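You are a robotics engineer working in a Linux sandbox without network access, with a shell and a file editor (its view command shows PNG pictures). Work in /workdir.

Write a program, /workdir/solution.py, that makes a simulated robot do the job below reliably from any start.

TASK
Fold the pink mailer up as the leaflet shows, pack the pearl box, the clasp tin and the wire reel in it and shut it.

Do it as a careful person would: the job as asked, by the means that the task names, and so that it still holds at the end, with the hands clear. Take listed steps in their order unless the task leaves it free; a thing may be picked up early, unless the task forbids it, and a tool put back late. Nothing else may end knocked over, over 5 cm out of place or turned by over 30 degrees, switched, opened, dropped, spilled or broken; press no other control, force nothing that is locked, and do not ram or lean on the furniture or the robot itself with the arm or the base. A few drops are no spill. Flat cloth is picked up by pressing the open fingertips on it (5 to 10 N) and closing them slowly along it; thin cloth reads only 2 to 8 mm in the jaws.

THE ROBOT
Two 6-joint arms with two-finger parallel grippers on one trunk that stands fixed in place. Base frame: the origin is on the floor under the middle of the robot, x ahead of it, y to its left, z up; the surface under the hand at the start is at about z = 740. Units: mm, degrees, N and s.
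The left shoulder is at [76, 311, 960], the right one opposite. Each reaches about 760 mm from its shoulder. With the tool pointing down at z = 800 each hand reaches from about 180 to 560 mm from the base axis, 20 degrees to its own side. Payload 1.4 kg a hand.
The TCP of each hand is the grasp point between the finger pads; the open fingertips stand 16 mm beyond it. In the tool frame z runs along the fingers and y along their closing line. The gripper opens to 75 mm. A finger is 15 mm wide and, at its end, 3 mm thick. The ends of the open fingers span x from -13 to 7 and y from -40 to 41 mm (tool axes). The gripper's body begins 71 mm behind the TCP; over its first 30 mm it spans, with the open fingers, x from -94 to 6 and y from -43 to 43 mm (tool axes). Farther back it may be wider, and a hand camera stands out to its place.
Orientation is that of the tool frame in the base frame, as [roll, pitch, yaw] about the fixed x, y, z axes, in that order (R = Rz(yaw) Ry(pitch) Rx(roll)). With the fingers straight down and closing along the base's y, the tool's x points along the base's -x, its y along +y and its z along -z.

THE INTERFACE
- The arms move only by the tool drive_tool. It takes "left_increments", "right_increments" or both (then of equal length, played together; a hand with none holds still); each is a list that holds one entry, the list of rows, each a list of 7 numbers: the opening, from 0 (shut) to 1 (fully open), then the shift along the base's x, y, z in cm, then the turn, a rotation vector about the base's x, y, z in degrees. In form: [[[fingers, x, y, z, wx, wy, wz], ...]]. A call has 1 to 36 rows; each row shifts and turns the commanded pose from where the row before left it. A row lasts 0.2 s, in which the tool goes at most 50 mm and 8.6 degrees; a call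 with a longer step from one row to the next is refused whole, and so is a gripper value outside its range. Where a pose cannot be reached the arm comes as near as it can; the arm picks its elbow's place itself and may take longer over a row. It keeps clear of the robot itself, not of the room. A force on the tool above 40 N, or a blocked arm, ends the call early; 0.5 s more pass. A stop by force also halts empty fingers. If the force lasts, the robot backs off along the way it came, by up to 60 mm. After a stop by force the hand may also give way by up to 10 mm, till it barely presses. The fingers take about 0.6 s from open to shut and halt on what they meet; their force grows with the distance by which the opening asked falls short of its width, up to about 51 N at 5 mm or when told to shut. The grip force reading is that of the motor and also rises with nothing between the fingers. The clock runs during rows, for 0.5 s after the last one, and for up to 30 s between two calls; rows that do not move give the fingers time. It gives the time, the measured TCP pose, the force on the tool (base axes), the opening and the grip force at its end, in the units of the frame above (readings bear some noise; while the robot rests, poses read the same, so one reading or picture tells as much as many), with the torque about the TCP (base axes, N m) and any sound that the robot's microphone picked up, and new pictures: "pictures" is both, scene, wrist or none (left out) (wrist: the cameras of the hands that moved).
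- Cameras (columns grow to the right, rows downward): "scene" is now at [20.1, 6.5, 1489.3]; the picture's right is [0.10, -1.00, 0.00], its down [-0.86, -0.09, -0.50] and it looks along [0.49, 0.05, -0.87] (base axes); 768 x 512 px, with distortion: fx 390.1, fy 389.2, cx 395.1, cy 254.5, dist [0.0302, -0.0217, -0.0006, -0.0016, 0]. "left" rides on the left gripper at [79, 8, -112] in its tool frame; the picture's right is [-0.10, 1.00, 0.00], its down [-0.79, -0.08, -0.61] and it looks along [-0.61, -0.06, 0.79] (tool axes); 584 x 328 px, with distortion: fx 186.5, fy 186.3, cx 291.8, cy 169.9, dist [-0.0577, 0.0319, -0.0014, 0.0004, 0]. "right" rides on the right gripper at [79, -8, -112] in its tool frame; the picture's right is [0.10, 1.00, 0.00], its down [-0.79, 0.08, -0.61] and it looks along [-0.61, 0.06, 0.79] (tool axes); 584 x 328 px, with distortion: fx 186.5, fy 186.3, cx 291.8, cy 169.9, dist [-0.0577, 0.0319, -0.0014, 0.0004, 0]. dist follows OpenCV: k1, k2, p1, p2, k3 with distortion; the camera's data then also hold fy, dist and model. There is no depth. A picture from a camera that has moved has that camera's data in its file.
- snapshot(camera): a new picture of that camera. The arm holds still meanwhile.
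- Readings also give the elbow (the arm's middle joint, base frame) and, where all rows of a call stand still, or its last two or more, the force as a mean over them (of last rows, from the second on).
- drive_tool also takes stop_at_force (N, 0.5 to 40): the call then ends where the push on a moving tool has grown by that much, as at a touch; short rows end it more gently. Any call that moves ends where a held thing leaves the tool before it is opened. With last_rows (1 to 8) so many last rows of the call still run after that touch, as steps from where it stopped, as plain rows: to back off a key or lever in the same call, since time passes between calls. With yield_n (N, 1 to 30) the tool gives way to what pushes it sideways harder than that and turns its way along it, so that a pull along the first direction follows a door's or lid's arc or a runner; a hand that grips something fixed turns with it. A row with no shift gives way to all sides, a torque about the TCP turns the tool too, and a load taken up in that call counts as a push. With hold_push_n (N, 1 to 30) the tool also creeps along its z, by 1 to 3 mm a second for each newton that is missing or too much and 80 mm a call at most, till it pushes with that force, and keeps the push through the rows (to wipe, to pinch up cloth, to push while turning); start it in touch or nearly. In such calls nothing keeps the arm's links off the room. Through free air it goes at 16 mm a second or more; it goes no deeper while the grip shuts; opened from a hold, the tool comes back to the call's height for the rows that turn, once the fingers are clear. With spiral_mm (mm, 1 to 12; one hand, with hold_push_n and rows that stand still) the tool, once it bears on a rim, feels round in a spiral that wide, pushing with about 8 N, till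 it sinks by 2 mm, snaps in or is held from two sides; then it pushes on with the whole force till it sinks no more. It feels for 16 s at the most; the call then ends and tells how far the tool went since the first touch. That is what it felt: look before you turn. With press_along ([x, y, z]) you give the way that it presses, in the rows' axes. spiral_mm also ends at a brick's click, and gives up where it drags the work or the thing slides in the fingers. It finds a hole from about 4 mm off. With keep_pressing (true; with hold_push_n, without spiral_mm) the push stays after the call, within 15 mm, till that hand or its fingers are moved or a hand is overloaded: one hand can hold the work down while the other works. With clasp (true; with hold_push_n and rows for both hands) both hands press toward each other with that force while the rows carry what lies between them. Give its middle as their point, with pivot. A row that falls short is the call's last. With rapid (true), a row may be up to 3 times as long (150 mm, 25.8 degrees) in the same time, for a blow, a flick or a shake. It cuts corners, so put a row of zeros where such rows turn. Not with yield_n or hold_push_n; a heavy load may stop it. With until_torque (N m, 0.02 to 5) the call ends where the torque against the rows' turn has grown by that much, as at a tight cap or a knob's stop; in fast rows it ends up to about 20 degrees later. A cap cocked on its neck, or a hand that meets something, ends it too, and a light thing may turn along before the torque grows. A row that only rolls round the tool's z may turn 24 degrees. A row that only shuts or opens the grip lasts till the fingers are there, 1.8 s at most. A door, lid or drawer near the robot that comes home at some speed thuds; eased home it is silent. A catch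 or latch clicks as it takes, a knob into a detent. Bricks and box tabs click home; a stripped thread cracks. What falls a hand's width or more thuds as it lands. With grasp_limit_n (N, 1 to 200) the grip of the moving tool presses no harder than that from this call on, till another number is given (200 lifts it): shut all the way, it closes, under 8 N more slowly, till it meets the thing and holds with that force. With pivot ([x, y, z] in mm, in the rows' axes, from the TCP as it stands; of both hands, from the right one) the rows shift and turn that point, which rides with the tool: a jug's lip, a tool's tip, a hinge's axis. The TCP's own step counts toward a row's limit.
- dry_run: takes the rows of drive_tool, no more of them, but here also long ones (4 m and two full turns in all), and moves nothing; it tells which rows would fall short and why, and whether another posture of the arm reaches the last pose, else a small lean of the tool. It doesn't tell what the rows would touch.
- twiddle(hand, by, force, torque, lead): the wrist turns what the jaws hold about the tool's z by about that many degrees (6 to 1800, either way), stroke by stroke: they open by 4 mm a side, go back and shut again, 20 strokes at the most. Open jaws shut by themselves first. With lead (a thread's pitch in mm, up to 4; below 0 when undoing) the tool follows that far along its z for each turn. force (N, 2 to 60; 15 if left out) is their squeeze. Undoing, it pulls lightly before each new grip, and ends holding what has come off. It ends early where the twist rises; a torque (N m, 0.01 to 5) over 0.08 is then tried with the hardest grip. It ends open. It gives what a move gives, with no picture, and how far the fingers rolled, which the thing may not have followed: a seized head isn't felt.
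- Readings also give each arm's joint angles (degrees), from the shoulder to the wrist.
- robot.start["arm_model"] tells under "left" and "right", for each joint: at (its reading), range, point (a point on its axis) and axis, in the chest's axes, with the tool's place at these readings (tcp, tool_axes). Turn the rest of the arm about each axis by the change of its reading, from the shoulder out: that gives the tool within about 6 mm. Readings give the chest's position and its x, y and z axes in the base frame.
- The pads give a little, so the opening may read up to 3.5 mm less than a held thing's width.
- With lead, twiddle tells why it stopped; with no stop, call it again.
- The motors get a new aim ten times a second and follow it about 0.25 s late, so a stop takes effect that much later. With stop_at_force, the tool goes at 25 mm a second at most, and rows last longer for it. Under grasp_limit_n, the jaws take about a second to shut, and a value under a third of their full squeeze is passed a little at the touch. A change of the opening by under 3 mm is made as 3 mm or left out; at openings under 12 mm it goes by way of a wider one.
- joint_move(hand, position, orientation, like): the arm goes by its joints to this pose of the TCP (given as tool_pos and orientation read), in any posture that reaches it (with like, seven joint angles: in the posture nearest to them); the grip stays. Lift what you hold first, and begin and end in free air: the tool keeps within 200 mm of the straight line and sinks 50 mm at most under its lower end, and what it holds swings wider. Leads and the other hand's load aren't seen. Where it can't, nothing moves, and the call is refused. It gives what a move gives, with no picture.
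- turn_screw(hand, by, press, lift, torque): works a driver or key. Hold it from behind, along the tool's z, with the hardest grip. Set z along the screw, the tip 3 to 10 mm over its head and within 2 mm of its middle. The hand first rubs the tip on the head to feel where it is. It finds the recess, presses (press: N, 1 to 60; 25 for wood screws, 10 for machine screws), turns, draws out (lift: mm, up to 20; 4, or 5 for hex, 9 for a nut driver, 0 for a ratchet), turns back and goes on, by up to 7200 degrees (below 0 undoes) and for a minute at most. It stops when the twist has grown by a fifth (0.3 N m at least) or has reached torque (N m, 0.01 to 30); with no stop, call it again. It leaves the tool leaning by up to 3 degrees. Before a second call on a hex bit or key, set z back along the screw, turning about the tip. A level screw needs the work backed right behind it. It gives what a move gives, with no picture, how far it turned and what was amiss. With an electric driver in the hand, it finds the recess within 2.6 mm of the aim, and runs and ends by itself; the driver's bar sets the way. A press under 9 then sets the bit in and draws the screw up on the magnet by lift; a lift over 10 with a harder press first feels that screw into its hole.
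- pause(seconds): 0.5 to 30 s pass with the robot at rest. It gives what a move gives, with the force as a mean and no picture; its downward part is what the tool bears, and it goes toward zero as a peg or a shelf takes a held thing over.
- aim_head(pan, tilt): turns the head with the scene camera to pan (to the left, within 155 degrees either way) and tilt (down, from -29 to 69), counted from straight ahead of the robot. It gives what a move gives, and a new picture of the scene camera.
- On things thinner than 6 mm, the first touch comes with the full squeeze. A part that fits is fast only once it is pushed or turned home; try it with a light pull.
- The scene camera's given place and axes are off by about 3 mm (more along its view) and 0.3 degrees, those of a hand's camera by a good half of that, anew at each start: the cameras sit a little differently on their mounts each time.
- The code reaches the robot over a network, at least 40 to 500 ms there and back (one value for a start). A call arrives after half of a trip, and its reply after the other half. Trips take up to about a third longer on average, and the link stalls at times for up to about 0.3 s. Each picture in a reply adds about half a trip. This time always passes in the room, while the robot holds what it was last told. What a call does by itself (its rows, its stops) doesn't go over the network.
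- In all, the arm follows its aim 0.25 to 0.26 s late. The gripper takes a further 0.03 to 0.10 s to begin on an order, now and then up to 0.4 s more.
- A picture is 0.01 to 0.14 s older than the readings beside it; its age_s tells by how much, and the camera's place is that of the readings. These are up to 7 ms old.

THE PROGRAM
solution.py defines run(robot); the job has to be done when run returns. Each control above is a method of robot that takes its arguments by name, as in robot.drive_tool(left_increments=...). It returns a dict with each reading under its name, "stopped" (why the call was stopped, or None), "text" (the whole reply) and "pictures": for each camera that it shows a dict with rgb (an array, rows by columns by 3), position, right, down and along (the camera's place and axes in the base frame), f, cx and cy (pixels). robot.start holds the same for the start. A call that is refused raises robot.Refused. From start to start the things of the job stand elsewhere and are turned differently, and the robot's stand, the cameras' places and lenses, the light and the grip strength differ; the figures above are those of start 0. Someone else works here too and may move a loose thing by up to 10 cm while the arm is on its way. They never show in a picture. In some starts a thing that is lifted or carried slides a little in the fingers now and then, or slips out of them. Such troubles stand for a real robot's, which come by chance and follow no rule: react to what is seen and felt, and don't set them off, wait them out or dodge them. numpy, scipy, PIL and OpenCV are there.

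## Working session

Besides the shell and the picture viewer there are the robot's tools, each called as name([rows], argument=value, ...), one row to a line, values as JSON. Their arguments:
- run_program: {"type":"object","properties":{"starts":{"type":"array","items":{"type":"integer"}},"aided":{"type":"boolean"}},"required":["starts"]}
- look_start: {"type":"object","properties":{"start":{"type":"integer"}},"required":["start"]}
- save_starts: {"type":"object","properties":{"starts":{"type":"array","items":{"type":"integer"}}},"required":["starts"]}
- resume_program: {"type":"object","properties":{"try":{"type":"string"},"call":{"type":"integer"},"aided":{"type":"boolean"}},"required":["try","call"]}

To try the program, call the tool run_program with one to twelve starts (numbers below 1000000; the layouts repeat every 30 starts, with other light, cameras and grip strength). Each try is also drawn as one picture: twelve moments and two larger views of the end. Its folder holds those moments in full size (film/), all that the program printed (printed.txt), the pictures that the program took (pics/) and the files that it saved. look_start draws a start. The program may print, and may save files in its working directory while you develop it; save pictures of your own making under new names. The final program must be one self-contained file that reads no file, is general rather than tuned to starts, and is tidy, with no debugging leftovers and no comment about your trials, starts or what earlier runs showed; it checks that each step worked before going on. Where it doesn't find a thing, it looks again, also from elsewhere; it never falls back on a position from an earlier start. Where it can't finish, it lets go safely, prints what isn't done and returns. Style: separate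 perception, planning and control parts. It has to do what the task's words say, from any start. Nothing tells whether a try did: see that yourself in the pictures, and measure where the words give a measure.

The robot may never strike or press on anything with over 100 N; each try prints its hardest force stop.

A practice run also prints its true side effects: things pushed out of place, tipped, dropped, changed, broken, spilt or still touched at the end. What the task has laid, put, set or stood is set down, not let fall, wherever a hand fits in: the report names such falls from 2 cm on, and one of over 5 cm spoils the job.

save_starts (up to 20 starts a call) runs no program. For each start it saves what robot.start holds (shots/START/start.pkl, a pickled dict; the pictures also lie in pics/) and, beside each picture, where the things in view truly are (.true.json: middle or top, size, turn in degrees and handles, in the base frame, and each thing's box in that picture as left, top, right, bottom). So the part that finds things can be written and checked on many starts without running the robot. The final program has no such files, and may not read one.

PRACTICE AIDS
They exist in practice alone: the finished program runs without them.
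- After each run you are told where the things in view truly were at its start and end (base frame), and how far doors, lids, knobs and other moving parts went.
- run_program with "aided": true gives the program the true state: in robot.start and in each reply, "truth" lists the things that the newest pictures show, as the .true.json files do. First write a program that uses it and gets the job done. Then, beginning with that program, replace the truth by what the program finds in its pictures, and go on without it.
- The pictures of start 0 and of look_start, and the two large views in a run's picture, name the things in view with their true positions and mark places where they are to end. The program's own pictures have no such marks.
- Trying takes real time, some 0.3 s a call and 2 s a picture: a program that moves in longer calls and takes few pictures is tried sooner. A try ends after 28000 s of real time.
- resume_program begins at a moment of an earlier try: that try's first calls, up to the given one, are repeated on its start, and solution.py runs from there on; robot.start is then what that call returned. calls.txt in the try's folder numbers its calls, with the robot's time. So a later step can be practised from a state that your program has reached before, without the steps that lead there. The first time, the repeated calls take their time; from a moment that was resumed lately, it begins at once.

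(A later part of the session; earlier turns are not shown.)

```bash
cd /workdir; cat dev/steps.py
```

```text
STARTS= {8: [394.0, -21.0], 27: [449.0, -20.0], 15: [456.0, -76.0]}
def slant(h,azimuth,elevation,roll=0):
    s=SIGN[h]; z=vec(-s*sin(azimuth)*cos(elevation),cos(azimuth)*cos(elevation),-sin(elevation))
    side=vec(-s*cos(azimuth),-sin(azimuth),0); below=vec(s*sin(azimuth)*sin(elevation),-cos(azimuth)*sin(elevation),-cos(elevation))
    return tool_axes(z,below*cos(roll)+side*sin(roll))
def pressing(R,press,most=0.2):
    z=R[:,2]; hor=vec(z[0],z[1],0)/max(-z[2],0.1); n=np.linalg.norm(hor)
    return press*(hor*min(1,most/max(n,1e-6))-EZ)
def G(p,R,gap=0,force=(0,0,0),contact=(0,0,0)): return Goal(Pose(vec(*p),R),gap,vec(*force),vec(*contact))
def pinch_lift(x,h,edge,out,length,R0,upto=42,press=17,grip=8,off=0,tilt=3,wait=3,trace=False):
    gap=min(75,length+off+8); mid=edge-out*(length+off-gap/2); axis=np.cross(out,EZ)
    P=Pose(mid,R0).turned(axis*-tilt,mid)
    s=np.sign(P.R[:,1]@-out); B=vec(0,s*gap/2,0)
    x.travel(**{h:Goal(P.shifted(EZ*60),gap)})
    x.move(**{h:Goal(P.shifted(EZ*7),gap)}); x.m.settle(h)
    x.move(**{h:[Goal(P,gap,contact=B),Goal(P,gap,pressing(P.R,press,0.15),B*0.6)]},speed=60,keep_trim=True)
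    x.m.set_gap({h:0},limit=grip)
    g=x.m[h].gap; P=Pose(x.tip(h).p,P.R); B=vec(0,s*(g/2+2),0); piv=P.apply(B)
    def at(a,f): Q=P.turned(axis*a,piv); return Goal(Q,0,pressing(Q.R,f,0.15),B)
    if trace:
        x.see(h); x.show('shut',h)
        for a in np.linspace(0,upto,6)[1:]: x.move(**{h:at(a,press)},keep_trim=True,speed=70,pictures='wrist'); x.show(f'{a:.0f}',h)
        x.spy.pause(seconds=wait)
    else: x.move(**{h:[at(a,press) for a in np.linspace(0,upto,6)[1:]]},keep_trim=True,speed=70,rest=wait*5)
    print('pinch',g,x.m[h].gap,x.m[h].force)
    gap=min(75,x.m[h].gap+12); a=upto*0.7; Q=P.turned(axis*a,piv)
    x.move(**{h:[at(a,4),Goal(Q.shifted(EZ*2),gap),Goal(Q.shifted(EZ*5),gap),Goal(Q.shifted(-Q.R[:,2]*30+EZ*10),gap),Goal(Pose(mid+EZ*75,R0),gap)]},keep_trim=True,speed=80)
def hold(x,h,at,R,press=16,gap=0,up=90):
    P=Pose(vec(*at,3),R)
    x.travel(**{h:Goal(P.shifted(-R[:,2]*up+EZ*30),gap)}); x.move(**{h:[Goal(P.shifted(-R[:,2]*up*0.3+EZ*6),gap),Goal(P.shifted(EZ*6),gap)]}); x.m.settle(h,tolerance=2)
    x.move(**{h:[Goal(P.shifted(-EZ),gap),Goal(P,gap,pressing(R,press,0.1))]},speed=80,keep_trim=True); x.show('hold',h)
def unhold(x,h,up=90):
    P=x.tip(h); g=x.goal(h).gap; x.move(**{h:[Goal(P,g),Goal(P.shifted(EZ*8),g),Goal(P.shifted(-P.R[:,2]*up+EZ*30),g)]},speed=100)
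def behind(name,ang,point,R,rest=0,lift=4.5,gap=0,lean=0):
    pan=PANELS[name]; P=Mailer(None).folded(ang).placements()[name]; a=ang[name]
    width=np.ptp(pan.outline@pan.axis); r=(vec(*point,0)-pan.crease)@pan.outward
    f=0.026*width*max(0,a-max(rest,0.52*a))/r
    return Goal(Pose(P.apply(vec(*point,-lift)),R),gap,P.R[:,2]*f+P.R@pan.outward*f*np.tan(np.radians(lean)))
def edge_goal(name,ang,point,R,radial,extra=0,gap=0,shift=(0,0,0),rest=0,low=1.0):
    pan=PANELS[name]; P=Mailer(None).folded(ang).placements()[name]; a=ang[name]
    width=np.ptp(pan.outline@pan.axis); r=(vec(*point,0)-pan.crease)@pan.outward
    f=0.026*width*max(0,a-max(rest,0.45*a))/r+extra
    return Goal(Pose(P.apply(vec(*point,-low))+vec(*shift),R),gap,P.R[:,2]*f-P.R@pan.outward*radial)
def ratchet(x,h,edge,out,length,R0,stages=((7,3),(13,2),(22,1),(42,3)),press=17,grip=8,off=0,tilt=3,trace=False):
    gap=min(75,length+off+8); mid=edge-out*(length+off-gap/2); axis=np.cross(out,EZ)
    P=Pose(mid,R0).turned(axis*-tilt,mid)
    s=np.sign(P.R[:,1]@-out); B=vec(0,s*gap/2,0)
    x.travel(**{h:Goal(P.shifted(EZ*60),gap)})
    x.move(**{h:Goal(P.shifted(EZ*7),gap)}); x.m.settle(h)
    x.move(**{h:[Goal(P,gap,contact=B),Goal(P,gap,pressing(P.R,press,0.15),B*0.6)]},speed=60,keep_trim=True)
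    piv=Pose(x.tip(h).p,P.R).apply(B); piv[2]=2
    def at(a,f,g,share=1):
        Q=Pose(piv,turn(axis*a)@P.R); b=vec(0,s*g/2,0); return Goal(Pose(Q.apply(-b),Q.R),0,pressing(Q.R,f,0.15),b*share)
    for k,(upto,wait) in enumerate(stages):
        x.move(**{h:at(0,press,length+off,0.6)},keep_trim=True,rest=5,grasp_limit_n=grip); g=x.m[h].gap+2
        if trace: x.see(h); x.show('shut',h)
        x.move(**{h:[at(a,press,g) for a in np.linspace(0,upto,4)[1:]]},keep_trim=True,speed=70,rest=wait*5)
        if trace: x.see(h); x.show(f'up {upto}',h)
        if k==len(stages)-1: break
        x.move(**{h:[replace(at(upto,press,gap),gap=gap)]},keep_trim=True,rest=2)
        x.move(**{h:[replace(at(0,press,gap,0.6),gap=gap)]},keep_trim=True,speed=70)
    gap=min(75,x.m[h].gap+12); a=upto*0.7; Q=at(a,4,g).pose
    x.move(**{h:[at(a,4,g),Goal(Q.shifted(EZ*2),gap),Goal(Q.shifted(EZ*5),gap),Goal(Q.shifted(-Q.R[:,2]*30+EZ*10),gap),Goal(Pose(mid+EZ*75,R0),gap)]},keep_trim=True,speed=80)
def pinch2(x,h,edge,out,length,R0,angles,press=17,grip=8,off=0,tilt=3,inward=3,wait=3,trace=False):
    gap=min(75,length+off+8); mid=edge-out*(length+off-gap/2); axis=np.cross(out,EZ)
    P=Pose(mid,R0).turned(axis*-tilt,mid)
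    s=np.sign(P.R[:,1]@-out); B=vec(0,s*gap/2,0); side=pressing(R0,press,0.15)
    x.travel(**{h:Goal(P.shifted(EZ*60),gap)})
    x.move(**{h:Goal(P.shifted(EZ*7),gap)}); x.m.settle(h)
    x.move(**{h:[Goal(P,gap,contact=B),Goal(P,gap,side,B*0.6)]},speed=60,keep_trim=True)
    piv=Pose(x.tip(h).p,P.R).apply(B); piv[2]=2
    def at(a,f,g,share=1):
        Q=Pose(piv,turn(axis*a)@P.R); b=vec(0,s*g/2,0); return Goal(Pose(Q.apply(-b),Q.R),0,(side-out*inward)*f/press,b*share)
    x.move(**{h:at(0,press,length+off,0.6)},keep_trim=True,rest=5,grasp_limit_n=grip); g=x.m[h].gap+2
    if trace:
        x.see(h); x.show('shut',h)
        for a in angles:
            x.move(**{h:at(a,press,g)},keep_trim=True,speed=70,pictures='wrist'); x.show(f'{a:.0f} grip {x.spy.log[-1]["r"][h+"_gripper_force"]}',h)
            if x.m[h].gap<g-15: break
        x.spy.pause(seconds=wait)
    else: x.move(**{h:[at(a,press,g) for a in angles]},keep_trim=True,speed=70,rest=wait*5)
    print('pinch',g-2,x.m[h].gap,x.m[h].force)
    gap=min(75,x.m[h].gap+12); a=angles[-1]*0.7; Q=at(a,4,g).pose
    x.move(**{h:[at(a,4,g),Goal(Q.shifted(EZ*2),gap),Goal(Q.shifted(EZ*5),gap),Goal(Q.shifted(-Q.R[:,2]*30+EZ*10),gap),Goal(Pose(mid+EZ*75,R0),gap)]},keep_trim=True,speed=80)
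def front_goal(a,X0=35,rest=20,aim=(0,25)):
    W='front wall'; e=np.interp(a,(20,90,150),(76,72,62)); R=tool_axes(vec(-0.15,cos(e),-sin(e)),EX)
    P=Mailer(None).folded({W:a}).placements()[W]; M=4.94*max(0,a-max(rest,0.6*(a-12)))
    if a<80:
        edge=P.apply(vec(X0,-119.5,-1.5)); p=edge+R[:,2]*16-EY*5.5; F=EY*M/(63*sin(a)); c=(0,0,-16)
    else:
        p=P.apply(vec(X0,-104,-4.5)); F=P.R[:,2]*M/47.5; c=(0,0,0)
    F=F+EX*F[1]*(aim[0]-X0)/max(aim[1]-p[1],80)
    return G(p,R,0,F,c)
def front_wall(x,top=152,trace=True):
    h=RIGHT
    hold(x,LEFT,(0,25),slant(LEFT,100,60,90))
    g=front_goal(20); s=Goal(g.pose.shifted(-EY*14+EZ*0))
    x.travel(right=Goal(s.pose.shifted(EZ*70))); x.move(right=s); x.m.settle(h,tolerance=2)
    for seq in ((20,30,45),(60,75,90),(105,120,135),(145,top)):
        x.move(right=[front_goal(a) for a in seq],speed=70)
        if trace: x.see(); x.show(f'{seq[-1]}',h)
    x.m.settle(h); x.spy.pause(seconds=8); x.see(); x.show('held',h,LEFT)
    g=front_goal(90,rest=90)
    x.move(right=[front_goal(a,rest=88) for a in (135,120,105,90)]+[Goal(g.pose.shifted(-EY*15)),Goal(g.pose.shifted(-EY*15+EZ*60))],speed=80); x.see(); x.show('off',h)
    unhold(x,LEFT)
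def back_goal(a,rest=0,Xs=None,lean=0):
    T=(0,15,30,40,50,62,90,102,120,135,150)
    X=np.interp(a,T,(104,102,99,92,84,80,76,74,72,70,70)) if Xs is None else Xs
    Y=np.interp(a,T,(92,93,94,94,95,96,99,100,102,104,104))
    az=np.interp(a,T,(86,85,82,84,84,88,95,98,106,110,110)); el=np.interp(a,T,(36,35,30,25,22,19,18,22,30,38,42))
    g=behind('back wall',{'back wall':a},(X,Y),slant(RIGHT,az,el,90),rest=rest,lean=-lean)
    g.force=g.force+Mailer(None).folded({'back wall':a}).placements()['back wall'].R[:,2]*25*cos(a)/40
    return g
def back_wall1(x,trace=True):
    h=RIGHT
    hold(x,LEFT,(15,-12),slant(LEFT,50,70,-40))
    R=slant(h,86,36,90)
    x.travel(right=G((180,92,70),R)); x.move(right=G((156,92,8),R)); x.m.settle(h)
    x.move(right=[G((140,92,8),R),G((120,92,8),R,0,(-0.5,0,0.7)),G((106,92,9),R,0,(-0.5,0,1.2))],speed=40,keep_trim=True)
    if trace: x.see(); x.show('under',h)
    for seq in ((15,30),(40,50),(62,75),(90,102)):
        x.move(right=[back_goal(a) for a in seq],speed=70)
        if trace: x.see(); x.show(f'{seq[-1]}',h)
    x.spy.pause(seconds=4)
    g=back_goal(50,60,80)
    x.move(right=[back_goal(a,60) for a in (90,75,62)]+[g,Goal(g.pose.shifted(EX*90+EZ*15))],speed=80); x.see(); x.show('off',h)
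    unhold(x,LEFT)
def back_wall2(x,top=152,trace=True):
    h=RIGHT
    hold(x,LEFT,(-160,-15),slant(LEFT,90,45,0),gap=70)
    g=back_goal(48,60,80)
    x.travel(right=Goal(g.pose.shifted(EX*90+EZ*15))); x.move(right=g); x.m.settle(h,tolerance=2)
    for seq in ((62,75,90),(102,112,122),(135,145,top)):
        x.move(right=[back_goal(a,58,lean=22) for a in seq],speed=70)
        if trace: x.see(); x.show(f'{seq[-1]}',h)
    x.m.settle(h); x.spy.pause(seconds=8); x.see(); x.show('held',h,LEFT)
    g=back_goal(75,88)
    x.move(right=[back_goal(a,88,lean=22) for a in (135,120,105,90)]+[g,Goal(g.pose.shifted(EX*100+EZ*15))],speed=80); x.see(); x.show('off',h)
    unhold(x,LEFT)
def pinch3(x,h,edge,out,length,R0,stages=((22,3),(50,4)),press=17,grip=12,off=7,tilt=3,inward=5,trace=False):
    gap=min(75,length+off+7); mid=edge-out*(length+off-gap/2); axis=np.cross(out,EZ)
    P=Pose(mid,R0).turned(axis*-tilt,mid)
    s=np.sign(P.R[:,1]@-out); B=vec(0,s*gap/2,0); side=pressing(R0,press,0.15)
    x.travel(**{h:Goal(P.shifted(EZ*60),gap)})
    def at(a,f,g,share=1,inw=1):
        Q=Pose(piv,turn(axis*a)@P.R); b=vec(0,s*g/2,0); return Goal(Pose(Q.apply(-b),Q.R),0,(side-out*inward*inw)*f/press,b*share)
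    for k,(upto,wait) in enumerate(stages):
        x.move(**{h:Goal(P.shifted(EZ*7),gap)}); x.m.settle(h)
        x.move(**{h:[Goal(P,gap,contact=B),Goal(P,gap,side,B*0.6)]},speed=60,keep_trim=True)
        piv=Pose(x.tip(h).p,P.R).apply(B); piv[2]=2
        x.move(**{h:at(0,press,length+off,0.6)},keep_trim=True,rest=7,grasp_limit_n=grip); g=x.m[h].gap+2
        piv=Pose(x.tip(h).p,P.R).apply(vec(0,s*g/2,0)); piv[2]=2
        if trace: x.see(h); x.show('shut',h)
        angles=np.linspace(0,upto,int(upto/8)+2)[1:]
        if trace:
            for a in angles:
                x.move(**{h:at(a,press,g)},keep_trim=True,speed=70,pictures='wrist'); x.show(f'{a:.0f} grip {x.spy.log[-1]["r"][h+"_gripper_force"]}',h)
                if x.m[h].gap<g-20: break
            x.spy.pause(seconds=wait)
        else: x.move(**{h:[at(a,press,g) for a in angles]},keep_trim=True,speed=70,rest=wait*5)
        print('pinch',g-2,x.m[h].gap,x.m[h].force)
        a=upto*0.6; Q=at(a,4,g).pose
        x.move(**{h:[at(a,8,g),replace(at(a,4,g,inw=0),gap=gap),Goal(Q.shifted(EZ*5),gap)]},keep_trim=True,speed=80,rest=1)
    x.move(**{h:[Goal(Q.shifted(-Q.R[:,2]*30+EZ*10),gap),Goal(Pose(mid+EZ*75,R0),gap)]},keep_trim=True,speed=80)
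def bp(r,f,X,az,el,F=0):
    return G((X,56.5+r*cos(f),1.5+r*sin(f)),slant(RIGHT,az,el,90),0,(0,-F*sin(f),F*cos(f)))
def drag(x,h,at,target,press=9,gap=75,roll=None,speed=70,el=80):
    """target: (cx,cy,yaw) world"""
    T=Pose(vec(target[0],target[1],740),turn(EZ*target[2])); M=x.M
    d=wrap(target[2]-np.degrees(np.arctan2(M.R[1,0],M.R[0,0])))
    a=M.apply(vec(*at,3)); b=T.apply(vec(*at,3))
    def g(s,f=press,dz=0):
        R=turn(EZ*d*(s-0.5))@tool_axes(-EZ,-EX); R=turn(EZ*(roll or 0))@R
        return Goal(Pose(a+(b-a)*s+EZ*dz,R),gap,-EZ*f)
    x.m.travel({h:g(0,0,70)}); x.m.move({h:[g(0,0,6)]}); x.m.settle(h,tolerance=2)
    x.m.move({h:[g(0,0,-1),g(0)]},speed=60,keep_trim=True)
    p0=x.m[h].tip
    x.m.move({h:[g(s) for s in np.linspace(0,1,6)[1:]]},speed=speed,keep_trim=True)
    p1=x.m[h].tip
    print('drag',d,'hand moved',p1.p-p0.p,turn_vector(p1.R@p0.R.T),'want',b-a,'F',x.m[h].force)
    x.m.move({h:[Goal(p1,gap),Goal(p1.shifted(EZ*10),gap),Goal(p1.shifted(EZ*70),gap)]},speed=80)
GRIPS=[vec(s*a,b,3) for s in (-1,1) for a,b in ((120,-88),(120,88),(130,0),(110,185))]
def yaw_of(M): return np.degrees(np.arctan2(M.R[1,0],M.R[0,0]))
def station(x,y,yaw): return Pose(vec(x,y,740),turn(EZ*yaw))
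def between(M,T,s,c=vec(0,50,0)):
    R=turn(EZ*s*wrap(yaw_of(T)-yaw_of(M)))@M.R
    return Pose(M.apply(c)*(1-s)+s*T.apply(c)-R@c,R)
def upright(h,p,el):
    d=unit((p-vec(60,-300*SIGN[h],0))*vec(1,1,0)); return tool_axes(d*cos(el)-EZ*sin(el),-d)
def ease(model,P):
    q=model.joints(P); pts=model.chain(q)[0]
    return min(model.margin(P),q[2]-40,(P.apply(vec(76,0,-127))[0]-180)/3,(pts[4][0]-180)/3)
def plan_shove(models,M,T,edge,skip=()):
    for share in (1,0.8,0.65,0.5,0.4,0.3,0.2):
        path=[between(M,T,s*share) for s in np.linspace(0,1,6)]; opts={h:{} for h in SIDES}
        for h in SIDES:
            for i,g in enumerate(GRIPS):
                if i in skip: continue
                pts=np.array([P.apply(g) for P in path])
                if pts[:,0].min()<max(edge+45,285): continue
                for el in (88,80,72,64):
                    R=upright(h,pts.mean(0),el)
                    if min(ease(models[h],Pose(p,R)) for p in pts)>12: opts[h][i]=(pts,R,el); break
        best=None
        for i,(a,Ra,ea) in opts[LEFT].items():
            for j,(b,Rb,eb) in opts[RIGHT].items():
                if (a[:,1]-b[:,1]).min()<170: continue
                sc=min(ea,eb)+0.1*min(np.linalg.norm(a[0]-b[0]),300)
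                if best is None or sc>best[0]: best=(sc,share,{LEFT:(a,Ra),RIGHT:(b,Rb)},(i,j,ea,eb))
        if best: return best
def shove(x,T,edge=190,press=5,mu=0.7,skip=()):
    b=plan_shove({h:x.m[h].model for h in SIDES},x.M,T,edge,skip); P=b[2]
    def G2(h,k,dz=0,f=0,drag=0):
        pts,R=P[h]; d=pts[min(k+1,5)]-pts[max(k-1,0)]
        return Goal(Pose(pts[k]+EZ*dz,R),0,f*(drag*d/max(np.linalg.norm(d),3)-EZ))
    x.m.travel({h:G2(h,0,70) for h in SIDES}); x.m.move({h:[G2(h,0,6)] for h in SIDES}); x.m.settle(*SIDES,tolerance=2)
    x.m.move({h:[G2(h,0,-1),G2(h,0,0,press),G2(h,0,0,press,mu)]+[G2(h,k,0,press,mu) for k in range(1,6)] for h in SIDES},speed=70,keep_trim=True)
    print('shove',b[1],b[3],'want',between(x.M,T,b[1]).p[:2],round(yaw_of(between(x.M,T,b[1]))),*[f'{h[0]} e{x.m[h].tip.p-x.m[h].goal.pose.p} F{x.m[h].force}' for h in SIDES])
    E={h:Pose(x.m[h].tip.p,P[h][1]) for h in SIDES}
    x.m.move({h:[Goal(E[h],0,-EZ*press),Goal(E[h].shifted(EZ*5)),Goal(E[h].shifted(EZ*70))] for h in SIDES},speed=80)

def back_wall1(x,trace=True):
    h=RIGHT
    hold(x,LEFT,(15,-12),slant(LEFT,50,70,-40))
    g=bp(133,3.3,160,70,30)
    x.travel(right=Goal(g.pose.shifted(EZ*60))); x.move(right=g); x.m.settle(h)
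    x.move(right=bp(133,3.3,122,70,30,0.3),speed=40,keep_trim=True)
    if trace: x.see(); x.show('under',h)
    for w in [(128,13,105,75,24,0.7),(105,24,84,82,20,1.5),(75,34,78,86,20,2.5),(56,45,76,88,20,3.5),(52,62,76,92,22,4.5),(50,80,74,98,30,5.2),(50,96,72,104,38,6)]:
< truncated lines 230-259 >
...in way[-2::-1]]},speed=100)
def back_wall(x,top=150,trace=True):
    h=RIGHT; way=[(0,-14,80),(0,-14)]
    hold_path(x,LEFT,way,slant(LEFT,0,35,-90),press=15)
    g=bp(133,3.3,160,70,30)
    x.travel(right=Goal(g.pose.shifted(EZ*60))); x.move(right=g); x.m.settle(h)
    x.move(right=bp(133,3.3,122,70,30,0.3),speed=40,keep_trim=True)
    if trace: x.see(); x.show('under',h)
    x.move(right=[bp(*w) for w in [(128,13,105,75,24,0.7),(105,24,84,82,20,1.5),(75,34,78,86,20,2.5),(56,45,76,88,20,3.5),(52,62,76,92,22,4.2),(50,80,74,96,26,4.5),(50,92,72,98,30,4.5)]],speed=60,rest=10)
    if trace: x.see(); x.show('first',h)
    g=back_goal(32,r=54)
    x.move(right=[back_goal(a,50,r=60) for a in (80,60,45)]+[g],speed=80); x.m.settle(h,tolerance=2); x.see(); x.show('off',h)
    for seq in ((50,62,75,90),(102,112,122),(135,143,top)):
        x.move(right=[back_goal(a,48,r=54) for a in seq],speed=60)
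        if trace: x.see(); x.show(f'{seq[-1]}',h)
    x.m.settle(h); x.spy.pause(seconds=8); x.see(); x.show('held',h,LEFT)
    g=back_goal(75,88,r=54)
    x.move(right=[back_goal(a,88,r=54) for a in (135,120,105,90)]+[g,Goal(g.pose.shifted(EX*100+EZ*15))],speed=80); x.see(); x.show('off',h)
    unhold_path(x,LEFT,way)
def front_goal(a,X0=45,rest=20,aim=(-15,18)):
    W='front wall'; e=np.interp(a,(20,90,150),(76,64,46)); R=tool_axes(vec(-0.15,cos(e),-sin(e)),EX)
    P=Mailer(None).folded({W:a}).placements()[W]; M=4.94*max(0,a-max(rest,0.6*(a-12)))+18*max(0,a-140)
    if a<80:
        edge=P.apply(vec(X0,-119.5,-1.5)); p=edge+R[:,2]*16-EY*5.5; F=EY*M/(63*sin(a)); c=(0,0,-16)
    else:
        p=P.apply(vec(X0,-106,-4.5)); F=P.R[:,2]*M/49.5; c=(0,0,0)
    F=F+EX*F[1]*(aim[0]-X0)/max(aim[1]-p[1],80)*0.5
    return G(p,R,0,F,c)
def front_wall(x,top=150,trace=True):
    h=RIGHT; way=[(-60,-20,110),(-15,-5,20),(-15,18)]
    hold_path(x,LEFT,way,slant(LEFT,82,55,0))
    g=front_goal(18); s=Goal(g.pose.shifted(-EY*14+EZ*0))
    x.travel(right=Goal(s.pose.shifted(EZ*70))); x.move(right=s); x.m.settle(h,tolerance=2)
    for seq in ((20,30,45),(60,75,90),(105,120,135),(143,top)):
        x.move(right=[front_goal(a) for a in seq],speed=70)
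        if trace: x.see(); x.show(f'{seq[-1]}',h)
    x.m.settle(h); x.spy.pause(seconds=8); x.see(); x.show('held',h,LEFT)
    g=front_goal(90,rest=90)
    x.move(right=[front_goal(a,rest=88) for a in (135,120,105,90)]+[Goal(g.pose.shifted(-EY*15)),Goal(g.pose.shifted(-EY*15+EZ*60))],speed=80); x.see(); x.show('off',h)
    park(x,RIGHT); unhold_path(x,LEFT,[(-60,0,110),(-15,5,20),(-15,18)])
LIFT=[(133,10,108,70,27,0.5),(133,20,108,72,20,0.8),(133,20,106,74,11,0.8),(125,20,72,76,11,0.9),(100,28,70,80,13,1.4),(76,38,70,84,16,2.3),(56,52,70,87,19,3.4),(54,70,70,92,22,4),(54,88,70,96,25,4.3)]
def back_wall1(x,trace=True):
    h=RIGHT; way=[(10,-25,80),(10,-10)]
    hold_path(x,LEFT,way,slant(LEFT,25,58,-70),press=15)
    g=bp(133,3.3,160,70,30)
    x.travel(right=Goal(g.pose.shifted(EZ*60))); x.move(right=g); x.m.settle(h)
    x.move(right=bp(133,3.3,108,70,30,0.3),speed=40,keep_trim=True)
    if trace:
        x.see(); x.show('under',h)
        for w in LIFT: x.move(right=bp(*w),speed=60); x.see(); x.show(str(w),h)
        x.spy.pause(seconds=3)
    else: x.move(right=[bp(*w) for w in LIFT],speed=60,rest=15)
    g=bp(54,32,72,86,21)
    x.move(right=[bp(54,70,70,92,22,1.5),bp(54,50,70,88,20,0),g,Goal(g.pose.shifted(EX*100+EZ*15))],speed=80); x.see(); x.show('off',h)
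    unhold_path(x,LEFT,way)
def back_wall2(x,rest,top=150,trace=True):
    h=RIGHT; way=[(0,-14,80),(0,-14)]
    hold_path(x,LEFT,way,slant(LEFT,0,35,-90),press=15)
    g=back_goal(rest-15,r=54)
    x.travel(right=Goal(g.pose.shifted(EX*100+EZ*15))); x.move(right=g); x.m.settle(h,tolerance=2)
    for seq in ((rest,62,75,90),(102,112,122),(135,143,top)):
        x.move(right=[back_goal(a,rest,r=54) for a in seq],speed=60)
        if trace: x.see(); x.show(f'{seq[-1]}',h)
    x.m.settle(h); x.spy.pause(seconds=8); x.see(); x.show('held',h,LEFT)
    g=back_goal(75,88,r=54)
    x.move(right=[back_goal(a,88,r=54) for a in (135,120,105,90)]+[g,Goal(g.pose.shifted(EX*100+EZ*15))],speed=80); x.see(); x.show('off',h)
    unhold_path(x,LEFT,way)

def ear_goal(h,end,b,R,rest=0,r=40,z=22,wall=88,extra=0):
    n=f'{h} {end} ear'; F=Mailer(None).folded({end+' wall':wall,n:b}).placements()[n]
    p=F.apply(vec(SIGN[h]*(95+r),END_SIGN[end]*(56.5+z),-5-extra))
    M=1.56*max(0,b-max(rest,0.6*(b-6)))
    return Goal(Pose(p,R),0,F.R[:,2]*M/r)
EAR={'back':((86,34,-30),(46,56,-68)),'front':((82,46,0),(88,46,0))}
def ear_step(h,end,b,rest=0,wall=88,extra=0):
    a,c=np.array(EAR[end]); return ear_goal(h,end,b,slant(h,*(a+(c-a)*np.clip(b/152,0,1))),rest,z=26,wall=wall,extra=extra)
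def holder(h,X,Y,az,el,roll,press=15,gap=0,z=3):
    R=slant(h,az,el,roll); return Goal(Pose(vec(-SIGN[h]*X,Y,z),R),gap,pressing(R,press,0.1))
def press_on(x,h,g,way):
    way=[vec(-SIGN[h]*a,b,c) for a,b,c in way]
    x.travel(**{h:Goal(g.pose.shifted(way[0]),g.gap)}); x.move(**{h:[Goal(g.pose.shifted(w),g.gap) for w in way[1:]+[EZ*6]]}); x.m.settle(h,tolerance=2)
    x.move(**{h:[Goal(g.pose.shifted(-EZ),g.gap),g]},speed=80,keep_trim=True); x.show('hold',h); x.held=(h,g,way)
def let_go(x):
    h,g,way=x.held; P=Pose(x.tip(h).p,g.pose.R)
    x.move(**{h:[Goal(P,g.gap),Goal(P.shifted(EZ*8),g.gap)]+[Goal(g.pose.shifted(w),g.gap) for w in way[::-1]]},speed=100)
def push(x,goals,share=0.8,**kw):
    h,g,_=x.held
    x.move(**{OTHER[h]:goals,h:[replace(g,force=g.force-share*p.force*vec(1,1,0)) for p in goals]},**kw)
def wall_moment(a,rest): return 4.94*max(0,a-max(rest,0.6*(a-12)))+25*max(0,a-137)
def front_goal(a,rest=15,X0=28,r=50):
    W='front wall'; P=Mailer(None).folded({W:a}).placements()[W]
    p=P.apply(vec(X0,-56.5-r,-5)); p[2]=max(p[2],8); F=P.R[:,2]*wall_moment(a,rest)/r
    return G(p,slant(RIGHT,50,32,-75),0,F-EX*0.25*F[1])
def front_wall(x,top=152,trace=True):
    h=RIGHT; press_on(x,LEFT,holder(LEFT,-20,33,54,52,-44),[(-30,-40,110),(-5,-10,50)])
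    g=front_goal(5); s=Goal(g.pose.shifted(-EY*28))
    x.travel(right=Goal(s.pose.shifted(EZ*70))); x.move(right=s); x.m.settle(h)
    x.move(right=Goal(g.pose.shifted(-EY*4)),speed=40,keep_trim=True)
    for seq in ((20,30,45),(60,75,90),(105,120,135),(143,top)):
        push(x,[front_goal(a) for a in seq],speed=60,keep_trim=True)
        if trace: x.see(); x.show(f'{seq[-1]}',h)
    x.spy.pause(seconds=6); x.see(); x.show('held',h,LEFT)
    g=front_goal(80,rest=90)
    push(x,[front_goal(a,rest=88) for a in (135,120,105,90)]+[Goal(g.pose.shifted(-EY*15)),Goal(g.pose.shifted(vec(40,-25,60)))],speed=80); x.see(); x.show('off',h)
    park(x,RIGHT); let_go(x)
def ears(x,h,top=150,trace=True,ends=('back','front')):
    press_on(x,OTHER[h],holder(OTHER[h],-58,-9,14,62,12),[(-10,-30,110),(0,-5,50)]); s=SIGN[h]
    for end in ends:
        w=x.spy.ang[end+' wall']; e=END_SIGN[end]
        g=ear_step(h,end,0,wall=w,extra=22); out=Goal(g.pose.shifted(vec(s*50,0,25)))
        x.travel(**{h:out}); x.move(**{h:g}); x.m.settle(h,tolerance=2)
        for seq in ((0,20,45),(70,90),(110,130),(140,top)):
            push(x,[ear_step(h,end,b,wall=w) for b in seq],speed=60)
            if trace: x.see(); x.show(f'{end} {seq[-1]}',h)
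        x.m.settle(h); x.spy.pause(seconds=4); x.see(); x.show('held',h)
        g=ear_step(h,end,70,90,wall=w)
        push(x,[ear_step(h,end,b,90,wall=w) for b in (130,110,90)]+[g,Goal(g.pose.shifted(vec(s*70,-20,50)))],speed=80); x.see(); x.show('off',h)
    park(x,h); let_go(x)
def front_goal(a,rest=15,X0=28,r=50):
    W='front wall'; P=Mailer(None).folded({W:a}).placements()[W]; M=wall_moment(a,rest); T=(20,70,110,150)
    R=slant(RIGHT,np.interp(a,T,(30,40,50,50)),np.interp(a,T,(73,62,42,32)),np.interp(a,T,(-60,-65,-75,-75)))
    if a<65:
        p=P.apply(vec(X0,-119.5,-1.5))+R[:,2]*14-EY*5.5; p[2]=max(p[2],7); F=EY*M/(63*sin(a)); c=(0,0,-14)
    else:
        p=P.apply(vec(X0,-56.5-r,-5)); F=P.R[:,2]*M/r; c=(0,0,0)
    return G(p,R,0,F-EX*0.25*F[1],c)
def front_goal(a,rest=15,X0=28,r=50,S=(75,64,-20),E=(50,32,-75)):
    W='front wall'; P=Mailer(None).folded({W:a}).placements()[W]; M=wall_moment(a,rest)
    R=slant(RIGHT,*(vec(*S)+(vec(*E)-S)*np.clip((a-45)/105,0,1)))
    if a<65:
        p=P.apply(vec(X0,-119.5,-1.5))+R[:,2]*14-EY*5.5; p[2]=max(p[2],7); F=EY*M/(63*sin(a)); c=(0,0,-14)
    else:
        p=P.apply(vec(X0,-56.5-r,-5)); F=P.R[:,2]*M/r; c=(0,0,0)
    return G(p,R,0,F-EX*0.25*F[1],c)
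def front_wall(x,top=152,trace=True):
    h=RIGHT; press_on(x,LEFT,holder(LEFT,-78,25,77,51,-25),[(-40,-25,110),(-5,-5,50)]); fg=lambda a,**k: front_goal(a,X0=-28,**k)
    g=fg(15); s=Goal(g.pose.shifted(-EY*16))
    x.travel(right=Goal(s.pose.shifted(EZ*70))); x.move(right=s); x.m.settle(h,tolerance=2)
    for seq in ((20,30,45),(60,75,90),(105,120,135),(143,top)):
        push(x,[fg(a) for a in seq],speed=60)
        if trace: x.see(); x.show(f'{seq[-1]}',h)
    x.m.settle(h); x.spy.pause(seconds=6); x.see(); x.show('held',h,LEFT)
    g=fg(80,rest=90)
    push(x,[fg(a,rest=88) for a in (135,120,105,90)]+[Goal(g.pose.shifted(-EY*15)),Goal(g.pose.shifted(vec(40,-25,60)))],speed=80); x.see(); x.show('off',h)
    park(x,RIGHT); let_go(x)
def push(x,goals,share=0.8,**kw):
    h,g,_=x.held
    def brace(p):
        side=p.force*vec(1,1,0); down=max(0,-p.force[2]); n=np.linalg.norm(side)
        return replace(g,force=g.force*max(0.65,1-down/30)-share*side*max(0,n-0.35*down)/max(n,1e-6))
    x.move(**{OTHER[h]:goals,h:[brace(p) for p in goals]},**kw)
def ear_step(h,end,b,rest=0,wall=86,extra=0,E=None):
    a,c=np.array(E or EAR[end]); T=(0,45,90,120,152)
    g=ear_goal(h,end,b,slant(h,*(a+(c-a)*np.clip(b/152,0,1))),rest,r=43,z=np.interp(b,T,(10,15,24,17,10)),wall=wall,extra=extra)
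    if not rest: g.force=g.force+EZ*np.interp(b,T,(0,0.4,0,-1.2,-1.8))
    return g
EAR={'back':((88,36,60),(12,42,10)),'front':((35,42,-15),(88,46,5))}
def ears(x,h,top=152,trace=True,ends=('back','front')):
    press_on(x,OTHER[h],holder(OTHER[h],-58,-9,14,62,12),[(-10,-30,110),(0,-5,50)]); s=SIGN[h]
    for end in ends:
        w=x.spy.ang[end+' wall']; e=END_SIGN[end]
        g=ear_step(h,end,-32,wall=w); out=Goal(g.pose.shifted(vec(s*50,0,60)))
        x.travel(**{h:out}); x.move(**{h:[Goal(g.pose.shifted(vec(s*25,0,8))),g]}); x.m.settle(h,tolerance=2)
        for seq in ((0,20,45),(70,90),(110,130),(140,top)):
            push(x,[ear_step(h,end,b,wall=w) for b in seq],speed=60)
            if trace: x.see(); x.show(f'{end} {seq[-1]}',h)
        x.m.settle(h,ignore=EZ); x.spy.pause(seconds=4); x.see(); x.show('held',h)
        g=ear_step(h,end,70,90,wall=w)
        push(x,[ear_step(h,end,b,90,wall=w) for b in (130,110,90)]+[g,Goal(g.pose.shifted(vec(s*70,-20,50)))],speed=80); x.see(); x.show('off',h)
    park(x,h); let_go(x)
def hem_angles(h,a,t): return {h+' outer wall':a,h+' wall top':max(0,(t-18*max(0,1-t/70))/2),h+' inner wall':t-max(0,(t-18*max(0,1-t/70))/2)}
def hem_goal(h,a,t,rho,gap,el,lean,F,Y0=-8,az=90):
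    s=SIGN[h]; P=Mailer(None).folded(hem_angles(h,a,t)).placements()[h+' inner wall']
    R=turn(EX*lean)@slant(h,az,el,90); up=R[:,1]*np.sign(R[:,1]@vec(-s*sin(el),0,cos(el)))
    p=P.apply(vec(s*(168.1+rho),Y0,-1.5-3*max(0,1-(a+t-el-40)/50)*0))
    return G(p-up*gap/2,R,gap,(s*F[0],0,F[1]))
HEM=[(8,22,40,0,30,0,(0,0.4)),(30,35,40,0,28,0,(-0.5,0.2)),(52,52,38,0,24,4,(-1,0)),(56,55,36,25,22,6,(-1,0)),(60,57,34,50,20,8,(-1.2,-0.3)),(72,62,30,50,22,12,(-1.8,-0.8)),(88,70,32,50,42,24,(-2,-1.5)),
     (90,100,38,49,66,30,(-2.2,-1.8)),(90,130,40,40,83,30,(-2.6,-1.7)),(90,150,38,28,88,30,(-3,-1.3)),(90,168,36,17,90,30,(-2,-0.5)),(90,180,35,10,90,30,(0,0))]
def side(x,h,trace=True):
    press_on(x,OTHER[h],holder(OTHER[h],-58,-9,14,62,12),[(-10,-30,110),(0,-5,50)]); s=SIGN[h]; R=slant(h,80,30,90)
    x.travel(**{h:G((s*255,-8,70),R)}); x.move(**{h:G((s*245,-8,8),R)}); x.m.settle(h)
    x.move(**{h:G((s*214,-8,8),R)},speed=40,keep_trim=True); x.see(); x.show('under',h)
    for w in HEM:
        push(x,[hem_goal(h,*w,az=np.interp(w[4],(30,70),(78,90)))],speed=50,grasp_limit_n=20)
        if trace: x.see(); x.show(str(w[:2]),h)
    x.m.set_gap({h:0},limit=20); x.see(); x.show('pinch',h)
    g=x.goal(h); x.m.set_gap({h:30}); x.see(); x.show('open',h)
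    x.move(**{h:Goal(g.pose.shifted(-g.pose.R[:,2]*70),30)}); park(x,h); let_go(x)
HEM=[(8,24,45,0,30,0,(0,0.4)),(30,37,45,0,28,0,(-0.5,0.2)),(50,44,45,0,24,4,(-0.8,0)),(55,48,45,30,22,6,(-0.8,0)),(60,54,45,60,20,8,(-1,-0.3)),(70,75,45,60,32,18,(-1.2,-1)),
     (78,100,45,54,60,30,(-1.2,-1.5)),(85,125,43,44,81,30,(-1.5,-1.7)),(89,150,40,29,89,30,(-2,-1.5)),(90,168,36,17,90,30,(-1.5,-0.8)),(90,180,35,10,90,30,(0,0))]
def nudge_goal(h,end,a):
    P=Mailer(None).folded({end+' wall':a}).placements()[end+' wall']
    R=slant(h,*{'back':(96,30,62),'front':(50,48,-10)}[end])
    return Goal(Pose(P.apply(vec(SIGN[h]*78,END_SIGN[end]*(56.5+38),-5)),R),0,P.R[:,2]*(0.9 if a>85 else 0))
def nudge(x,h):
    s=SIGN[h]
    for end in ('back','front'):
        g=nudge_goal(h,end,50); out=Goal(g.pose.shifted(vec(s*75,0,35) if end=='back' else vec(s*20,-10,60)))
        x.travel(**{h:out}); x.move(**{h:g}); x.m.settle(h,tolerance=2)
        push(x,[nudge_goal(h,end,a) for a in (70,93)],speed=40); x.m.settle(h); x.see(); x.show('nudge',h)
        push(x,[nudge_goal(h,end,65),out]+([Goal(out.pose.shifted(vec(s*30,-60,40)))] if end=='back' else []))
def side(x,h,trace=True,fix=True):
    press_on(x,OTHER[h],holder(OTHER[h],-58,-9,14,62,12),[(-10,-30,110),(0,-5,50)]); s=SIGN[h]; R=slant(h,78,30,90)
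    if fix: nudge(x,h)
    x.travel(**{h:G((s*255,-8,70),R)}); x.move(**{h:G((s*245,-8,8),R)}); x.m.settle(h)
    x.move(**{h:G((s*217,-8,8),R)},speed=40,keep_trim=True)
    for k,w in enumerate(HEM):
        push(x,[hem_goal(h,*w,az=np.interp(w[4],(30,70),(78,90)))],speed=50,grasp_limit_n=20)
        if trace and k>1 and k!=3: x.see(); x.show(str(w[:2]),h)
    x.m.set_gap({h:0},limit=20); x.see(); x.show('pinch',h)
    g=x.goal(h); x.m.set_gap({h:30})
    x.move(**{h:Goal(g.pose.shifted(-g.pose.R[:,2]*70),30)}); park(x,h); let_go(x)
def nudge_goal(h,end,a,O=None):
    P=Mailer(None).folded({end+' wall':a}).placements()[end+' wall']
    R=slant(h,*(O or {'back':(84,36,0),'front':(35,48,-10)}[end])); X,r={'back':(112,125),'front':(70,45)}[end]
    return Goal(Pose(P.apply(vec(SIGN[h]*X,END_SIGN[end]*(56.5+r),-5)),R),0,P.R[:,2]*(40/r if a>85 else 0))
def nudge(x,h):
    s=SIGN[h]
    for end in ('back','front'):
        g=nudge_goal(h,end,52); out=Goal(g.pose.shifted(vec(s*70,-15,25) if end=='back' else vec(s*20,-10,60)))
        x.travel(**{h:out}); x.move(**{h:g}); x.m.settle(h,tolerance=2)
        push(x,[nudge_goal(h,end,a) for a in (70,94)],speed=50); x.m.settle(h); x.see(); x.show('nudge',h)
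        g=nudge_goal(h,end,80); push(x,[g,Goal(g.pose.shifted(vec(s*90,0,20) if end=='back' else vec(s*20,-10,60)))]+([Goal(g.pose.shifted(vec(s*120,-90,20)))] if end=='back' else []))
```

```bash
cd /workdir; cat dev/clear.py dev/e25.py dev/e26.py; ls runs | tail -8
```

```text
# offline clearance checker
exec(''.join(open('/workdir/src/'+f).read() for f in ('a_geom.py','b_arm.py','c_mailer.py','f_control.py')))
np.set_printoptions(precision=0, suppress=True, linewidth=200)
exec(open('/workdir/dev/steps.py').read())
def MM(cx=400,cy=0,yaw=-90): return Pose(vec(cx,cy,740),turn(EZ*yaw))
def _box(x,y,z,st=9):
    g=[np.linspace(a,b,max(2,int((b-a)/st)+2)) for a,b in (x,y,z)]
    P=np.stack(np.meshgrid(*g),-1).reshape(-1,3); m=np.zeros(len(P),bool)
    for k,(a,b) in enumerate((x,y,z)): m|=(P[:,k]==a)|(P[:,k]==b)
    return P[m]
def _cyl(a,b,r,st=12):
    a=vec(*a);b=vec(*b);d=unit(b-a);u=unit(np.cross(d,vec(.3,.5,.81)));v=np.cross(d,u)
    return np.array([a+(b-a)*t+r*(u*cos(p)+v*sin(p)) for t in np.linspace(0,1,int(np.linalg.norm(b-a)/st)+2) for p in np.linspace(0,360,max(4,int(6.3*r/st)),endpoint=False)])
import functools
@functools.lru_cache(None)
def hand_parts(h,gap):
    def fing(ds):
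        F=[]
        for d in ds:
            th=3+d*0.17
            for x in np.linspace(-5-0.95*d,4,int(d/7)+3):
                for y in (0,th):
                    F+=[(x,gap/2+y,-d),(x,-gap/2-y,-d)]
        return np.array(F)
    cy=-8*SIGN[h]
    return dict(tip=fing([0,4,8]),finger=fing(np.linspace(16,87,13)),body=_box((-97,3),(-43,43),(-117,-87)),motor=_cyl((-47,0,-117),(-47,0,-215),31),
                cam=np.vstack([_box((62,92),(cy-13,cy+13),(-150,-124)),_cyl((-20,0,-150),(70,cy,-138),5)]))
def hand_pts(h,g,M):
    m=ArmModel(h); w=M@g.pose; q=m.joints(w); pts=m.chain(q)[0]; Mi=M.inverse()
    P={k:g.pose.apply(v) for k,v in hand_parts(h,g.gap).items()}
    P['wrist']=Mi.apply(_cyl(pts[4]+0.35*(pts[4]-pts[3]),pts[3]+0.4*(pts[3]-pts[4]),36)); P['fore']=Mi.apply(_cyl(pts[3],pts[3]+0.8*(pts[2]-pts[3]),36,18))
    ax=m.chain(q)[1][4]*-SIGN[h]
    P['j5']=Mi.apply(_cyl(pts[4]+ax*30,pts[4]+ax*100,31))
    return P,q
def pdist(P,name,pose):
    L=pose.inverse().apply(P); O=PANELS[name].outline[:,:2]; A=O; B=np.roll(O,-1,0); E=B-A; D=L[:,None,:2]-A
    t=np.clip((D*E).sum(-1)/(E*E).sum(-1),0,1); d=np.linalg.norm(D-t[...,None]*E,axis=-1).min(1)
    ins=(((A[:,1]>L[:,1:2])!=(B[:,1]>L[:,1:2]))&(L[:,:1]<A[:,0]+(L[:,1:2]-A[:,1])*E[:,0]/(E[:,1]+1e-9))).sum(1)%2==1
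    d[ins]=0; r=np.hypot(d,L[:,2]).min()-1.5
    z=L[ins,2]
    if len(z) and z.min()<0<z.max() and r<5: r=-min(-z.min(),z.max())
    return r
def check(goals,ang={},M=MM(),tag='',thr=12,quiet=False):
    from scipy.spatial import cKDTree
    pl=Mailer(M).folded(ang).placements(); H={}; out=[]; o=''
    OL={n:pl[n].apply(PANELS[n].outline) for n in PANELS}; lo={n:v.min(0) for n,v in OL.items()}; hi={n:v.max(0) for n,v in OL.items()}
    for h,g in goals.items():
        H[h],q=hand_pts(h,g,M); m=ArmModel(h); w=g.seen_from(M); d=1.06*m.wind_up(q,w.force,w.pose.apply(w.contact))
        mg=min(m.margin(w.pose),(q+d-JOINT_LOW).min(),(JOINT_HIGH-q-d).min(),q[2]-35)
        o+=f' {h[0]} q{q} mg{mg:.0f} wind{np.linalg.norm(m.read_tcp(q).p-m.read_tcp(q+d).p):.0f}'; out.append((mg+5,h[0]+'.joint'))
        for k,P in H[h].items():
            if k=='tip': continue
            lo_,hi_=P.min(0),P.max(0)
            if k!='finger': out.append((P[:,2].min(),f'{h[0]}.{k}-table'))
            W=M.apply(P); out.append((np.hypot(np.maximum(W[:,0]-156,0),np.maximum(abs(W[:,2]-886)-7,0)).min(),f'{h[0]}.{k}-plate'))
            for n in PANELS:
                if ((lo[n]-hi_)>35).any() or ((lo_-hi[n])>35).any(): continue
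                if k=='finger' and pl[n].apply(PANELS[n].outline)[:,2].max()<4: continue
                out.append((pdist(P,n,pl[n])+(5 if k=='finger' else 0),f'{h[0]}.{k}-{n}'))
    if len(H)==2:
        T={k:cKDTree(v) for k,v in H[RIGHT].items()}
        for a,P in H[LEFT].items():
            for b in T: out.append((T[b].query(P)[0].min()-10,f'{a}-{b}'))
    for h,g in goals.items():
        w=M@g.pose; out.append(((w.apply(vec(76,0,-127))[0]-170)/2,h[0]+'.camx')); mm=ArmModel(h); out.append(((mm.chain(mm.joints(w))[0][4][0]-175)/2,h[0]+'.wx'))
    out.sort()
    if not quiet: print(tag,o,'|',', '.join(f'{n} {d:.0f}' for d,n in out if d<thr and 'joint' not in n))
    return out
import itertools
def best(cands,f,n=5):
    res=[]
    for c in cands:
        o=sorted(sum(f(*c),[])); res.append((o[0][0],c,o[:3]))
    for r in sorted(res,key=lambda r:-r[0])[:n]: print(r[1],[(round(a),b) for a,b in r[2]])

def optimise(f,x0,sig,n=250,cap=25,seed=0,lo=None,hi=None):
    rng=np.random.default_rng(seed); x=np.array(x0,float); sig=np.array(sig,float)
    def sc(x):
        o=sorted(sum(f(*x),[])); d=np.minimum([a for a,b in o[:40]],cap); return -3*np.log(np.exp(-d/3).sum()),o
    b,o=sc(x)
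    for k in range(n):
        y=x+sig*rng.normal(size=len(x))*(rng.random(len(x))<0.6)*(1-0.8*k/n)
        if lo is not None: y=np.clip(y,lo,hi)
        y=np.round(y); c,p=sc(y)
        if c>b: x,b,o=y,c,p
    print([int(v) for v in x],[(round(a),b) for a,b in o[:6]]); return x
def run(robot):
    x=X(robot,8,STATE)
    try:
        x.sync(); x.show('go')
        side(x,RIGHT); park(x,LEFT,RIGHT); x.sync(); x.show('end'); x.ckpt('side1')
        side(x,LEFT,trace=False,fix=False); park(x,LEFT,RIGHT); x.sync(); x.show('end'); x.ckpt('sides')
    finally: x.spy.save()
def run(robot):
    x=X(robot,8,STATE); h=RIGHT
    try:
        x.sync(); x.show('go')
        press_on(x,LEFT,holder(LEFT,-58,-9,14,62,12),[(-10,-30,110),(0,-5,50)])
        R=slant(h,92,45,0)
        def at(a,side=1): return G(Mailer(None).folded({'front wall':a}).placements()['front wall'].apply(vec(84,-56.5-54,5*side)),R)
        x.travel(right=Goal(at(110).pose.shifted(vec(40,0,60)))); x.move(right=at(110)); x.m.settle(h)
        def fw(t): x.see(); print(t,x.tip(h).p,round(x.spy.ang['front wall'],1),'front wall' in x.spy.fresh,x.M.R.T@x.m[h].force)
        for a in (85,81,77,70):
            x.move(right=at(a),speed=20); x.m.settle(h,tolerance=0.7); fw(f'push {a}'); x.spy.pause(seconds=3); fw('  3s')
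            x.move(right=at(105),speed=30); fw('  off')
        x.spy.pause(seconds=20); fw('20 s')
        R=slant(h,60,45,0)
        x.move(right=[Goal(at(105).pose.shifted(EZ*40)),Goal(at(50,-1).pose.shifted(EZ*50)),at(50,-1)])
        for a,t in ((94,2),(94,25),(110,2),(110,20),(125,2),(125,20)):
            g=at(a,-1); g.force=vec(0,(a-72)*0.09,0); x.move(right=g,speed=30); x.m.settle(h); x.spy.pause(seconds=t); fw(f'in {a} {t}s')
            x.move(right=at(60,-1),speed=40); fw('  off')
    finally: x.spy.save()
045_start8
046_start8
047_start8
048_start8
049_start8
050_start8
051_start8
052_start8
```

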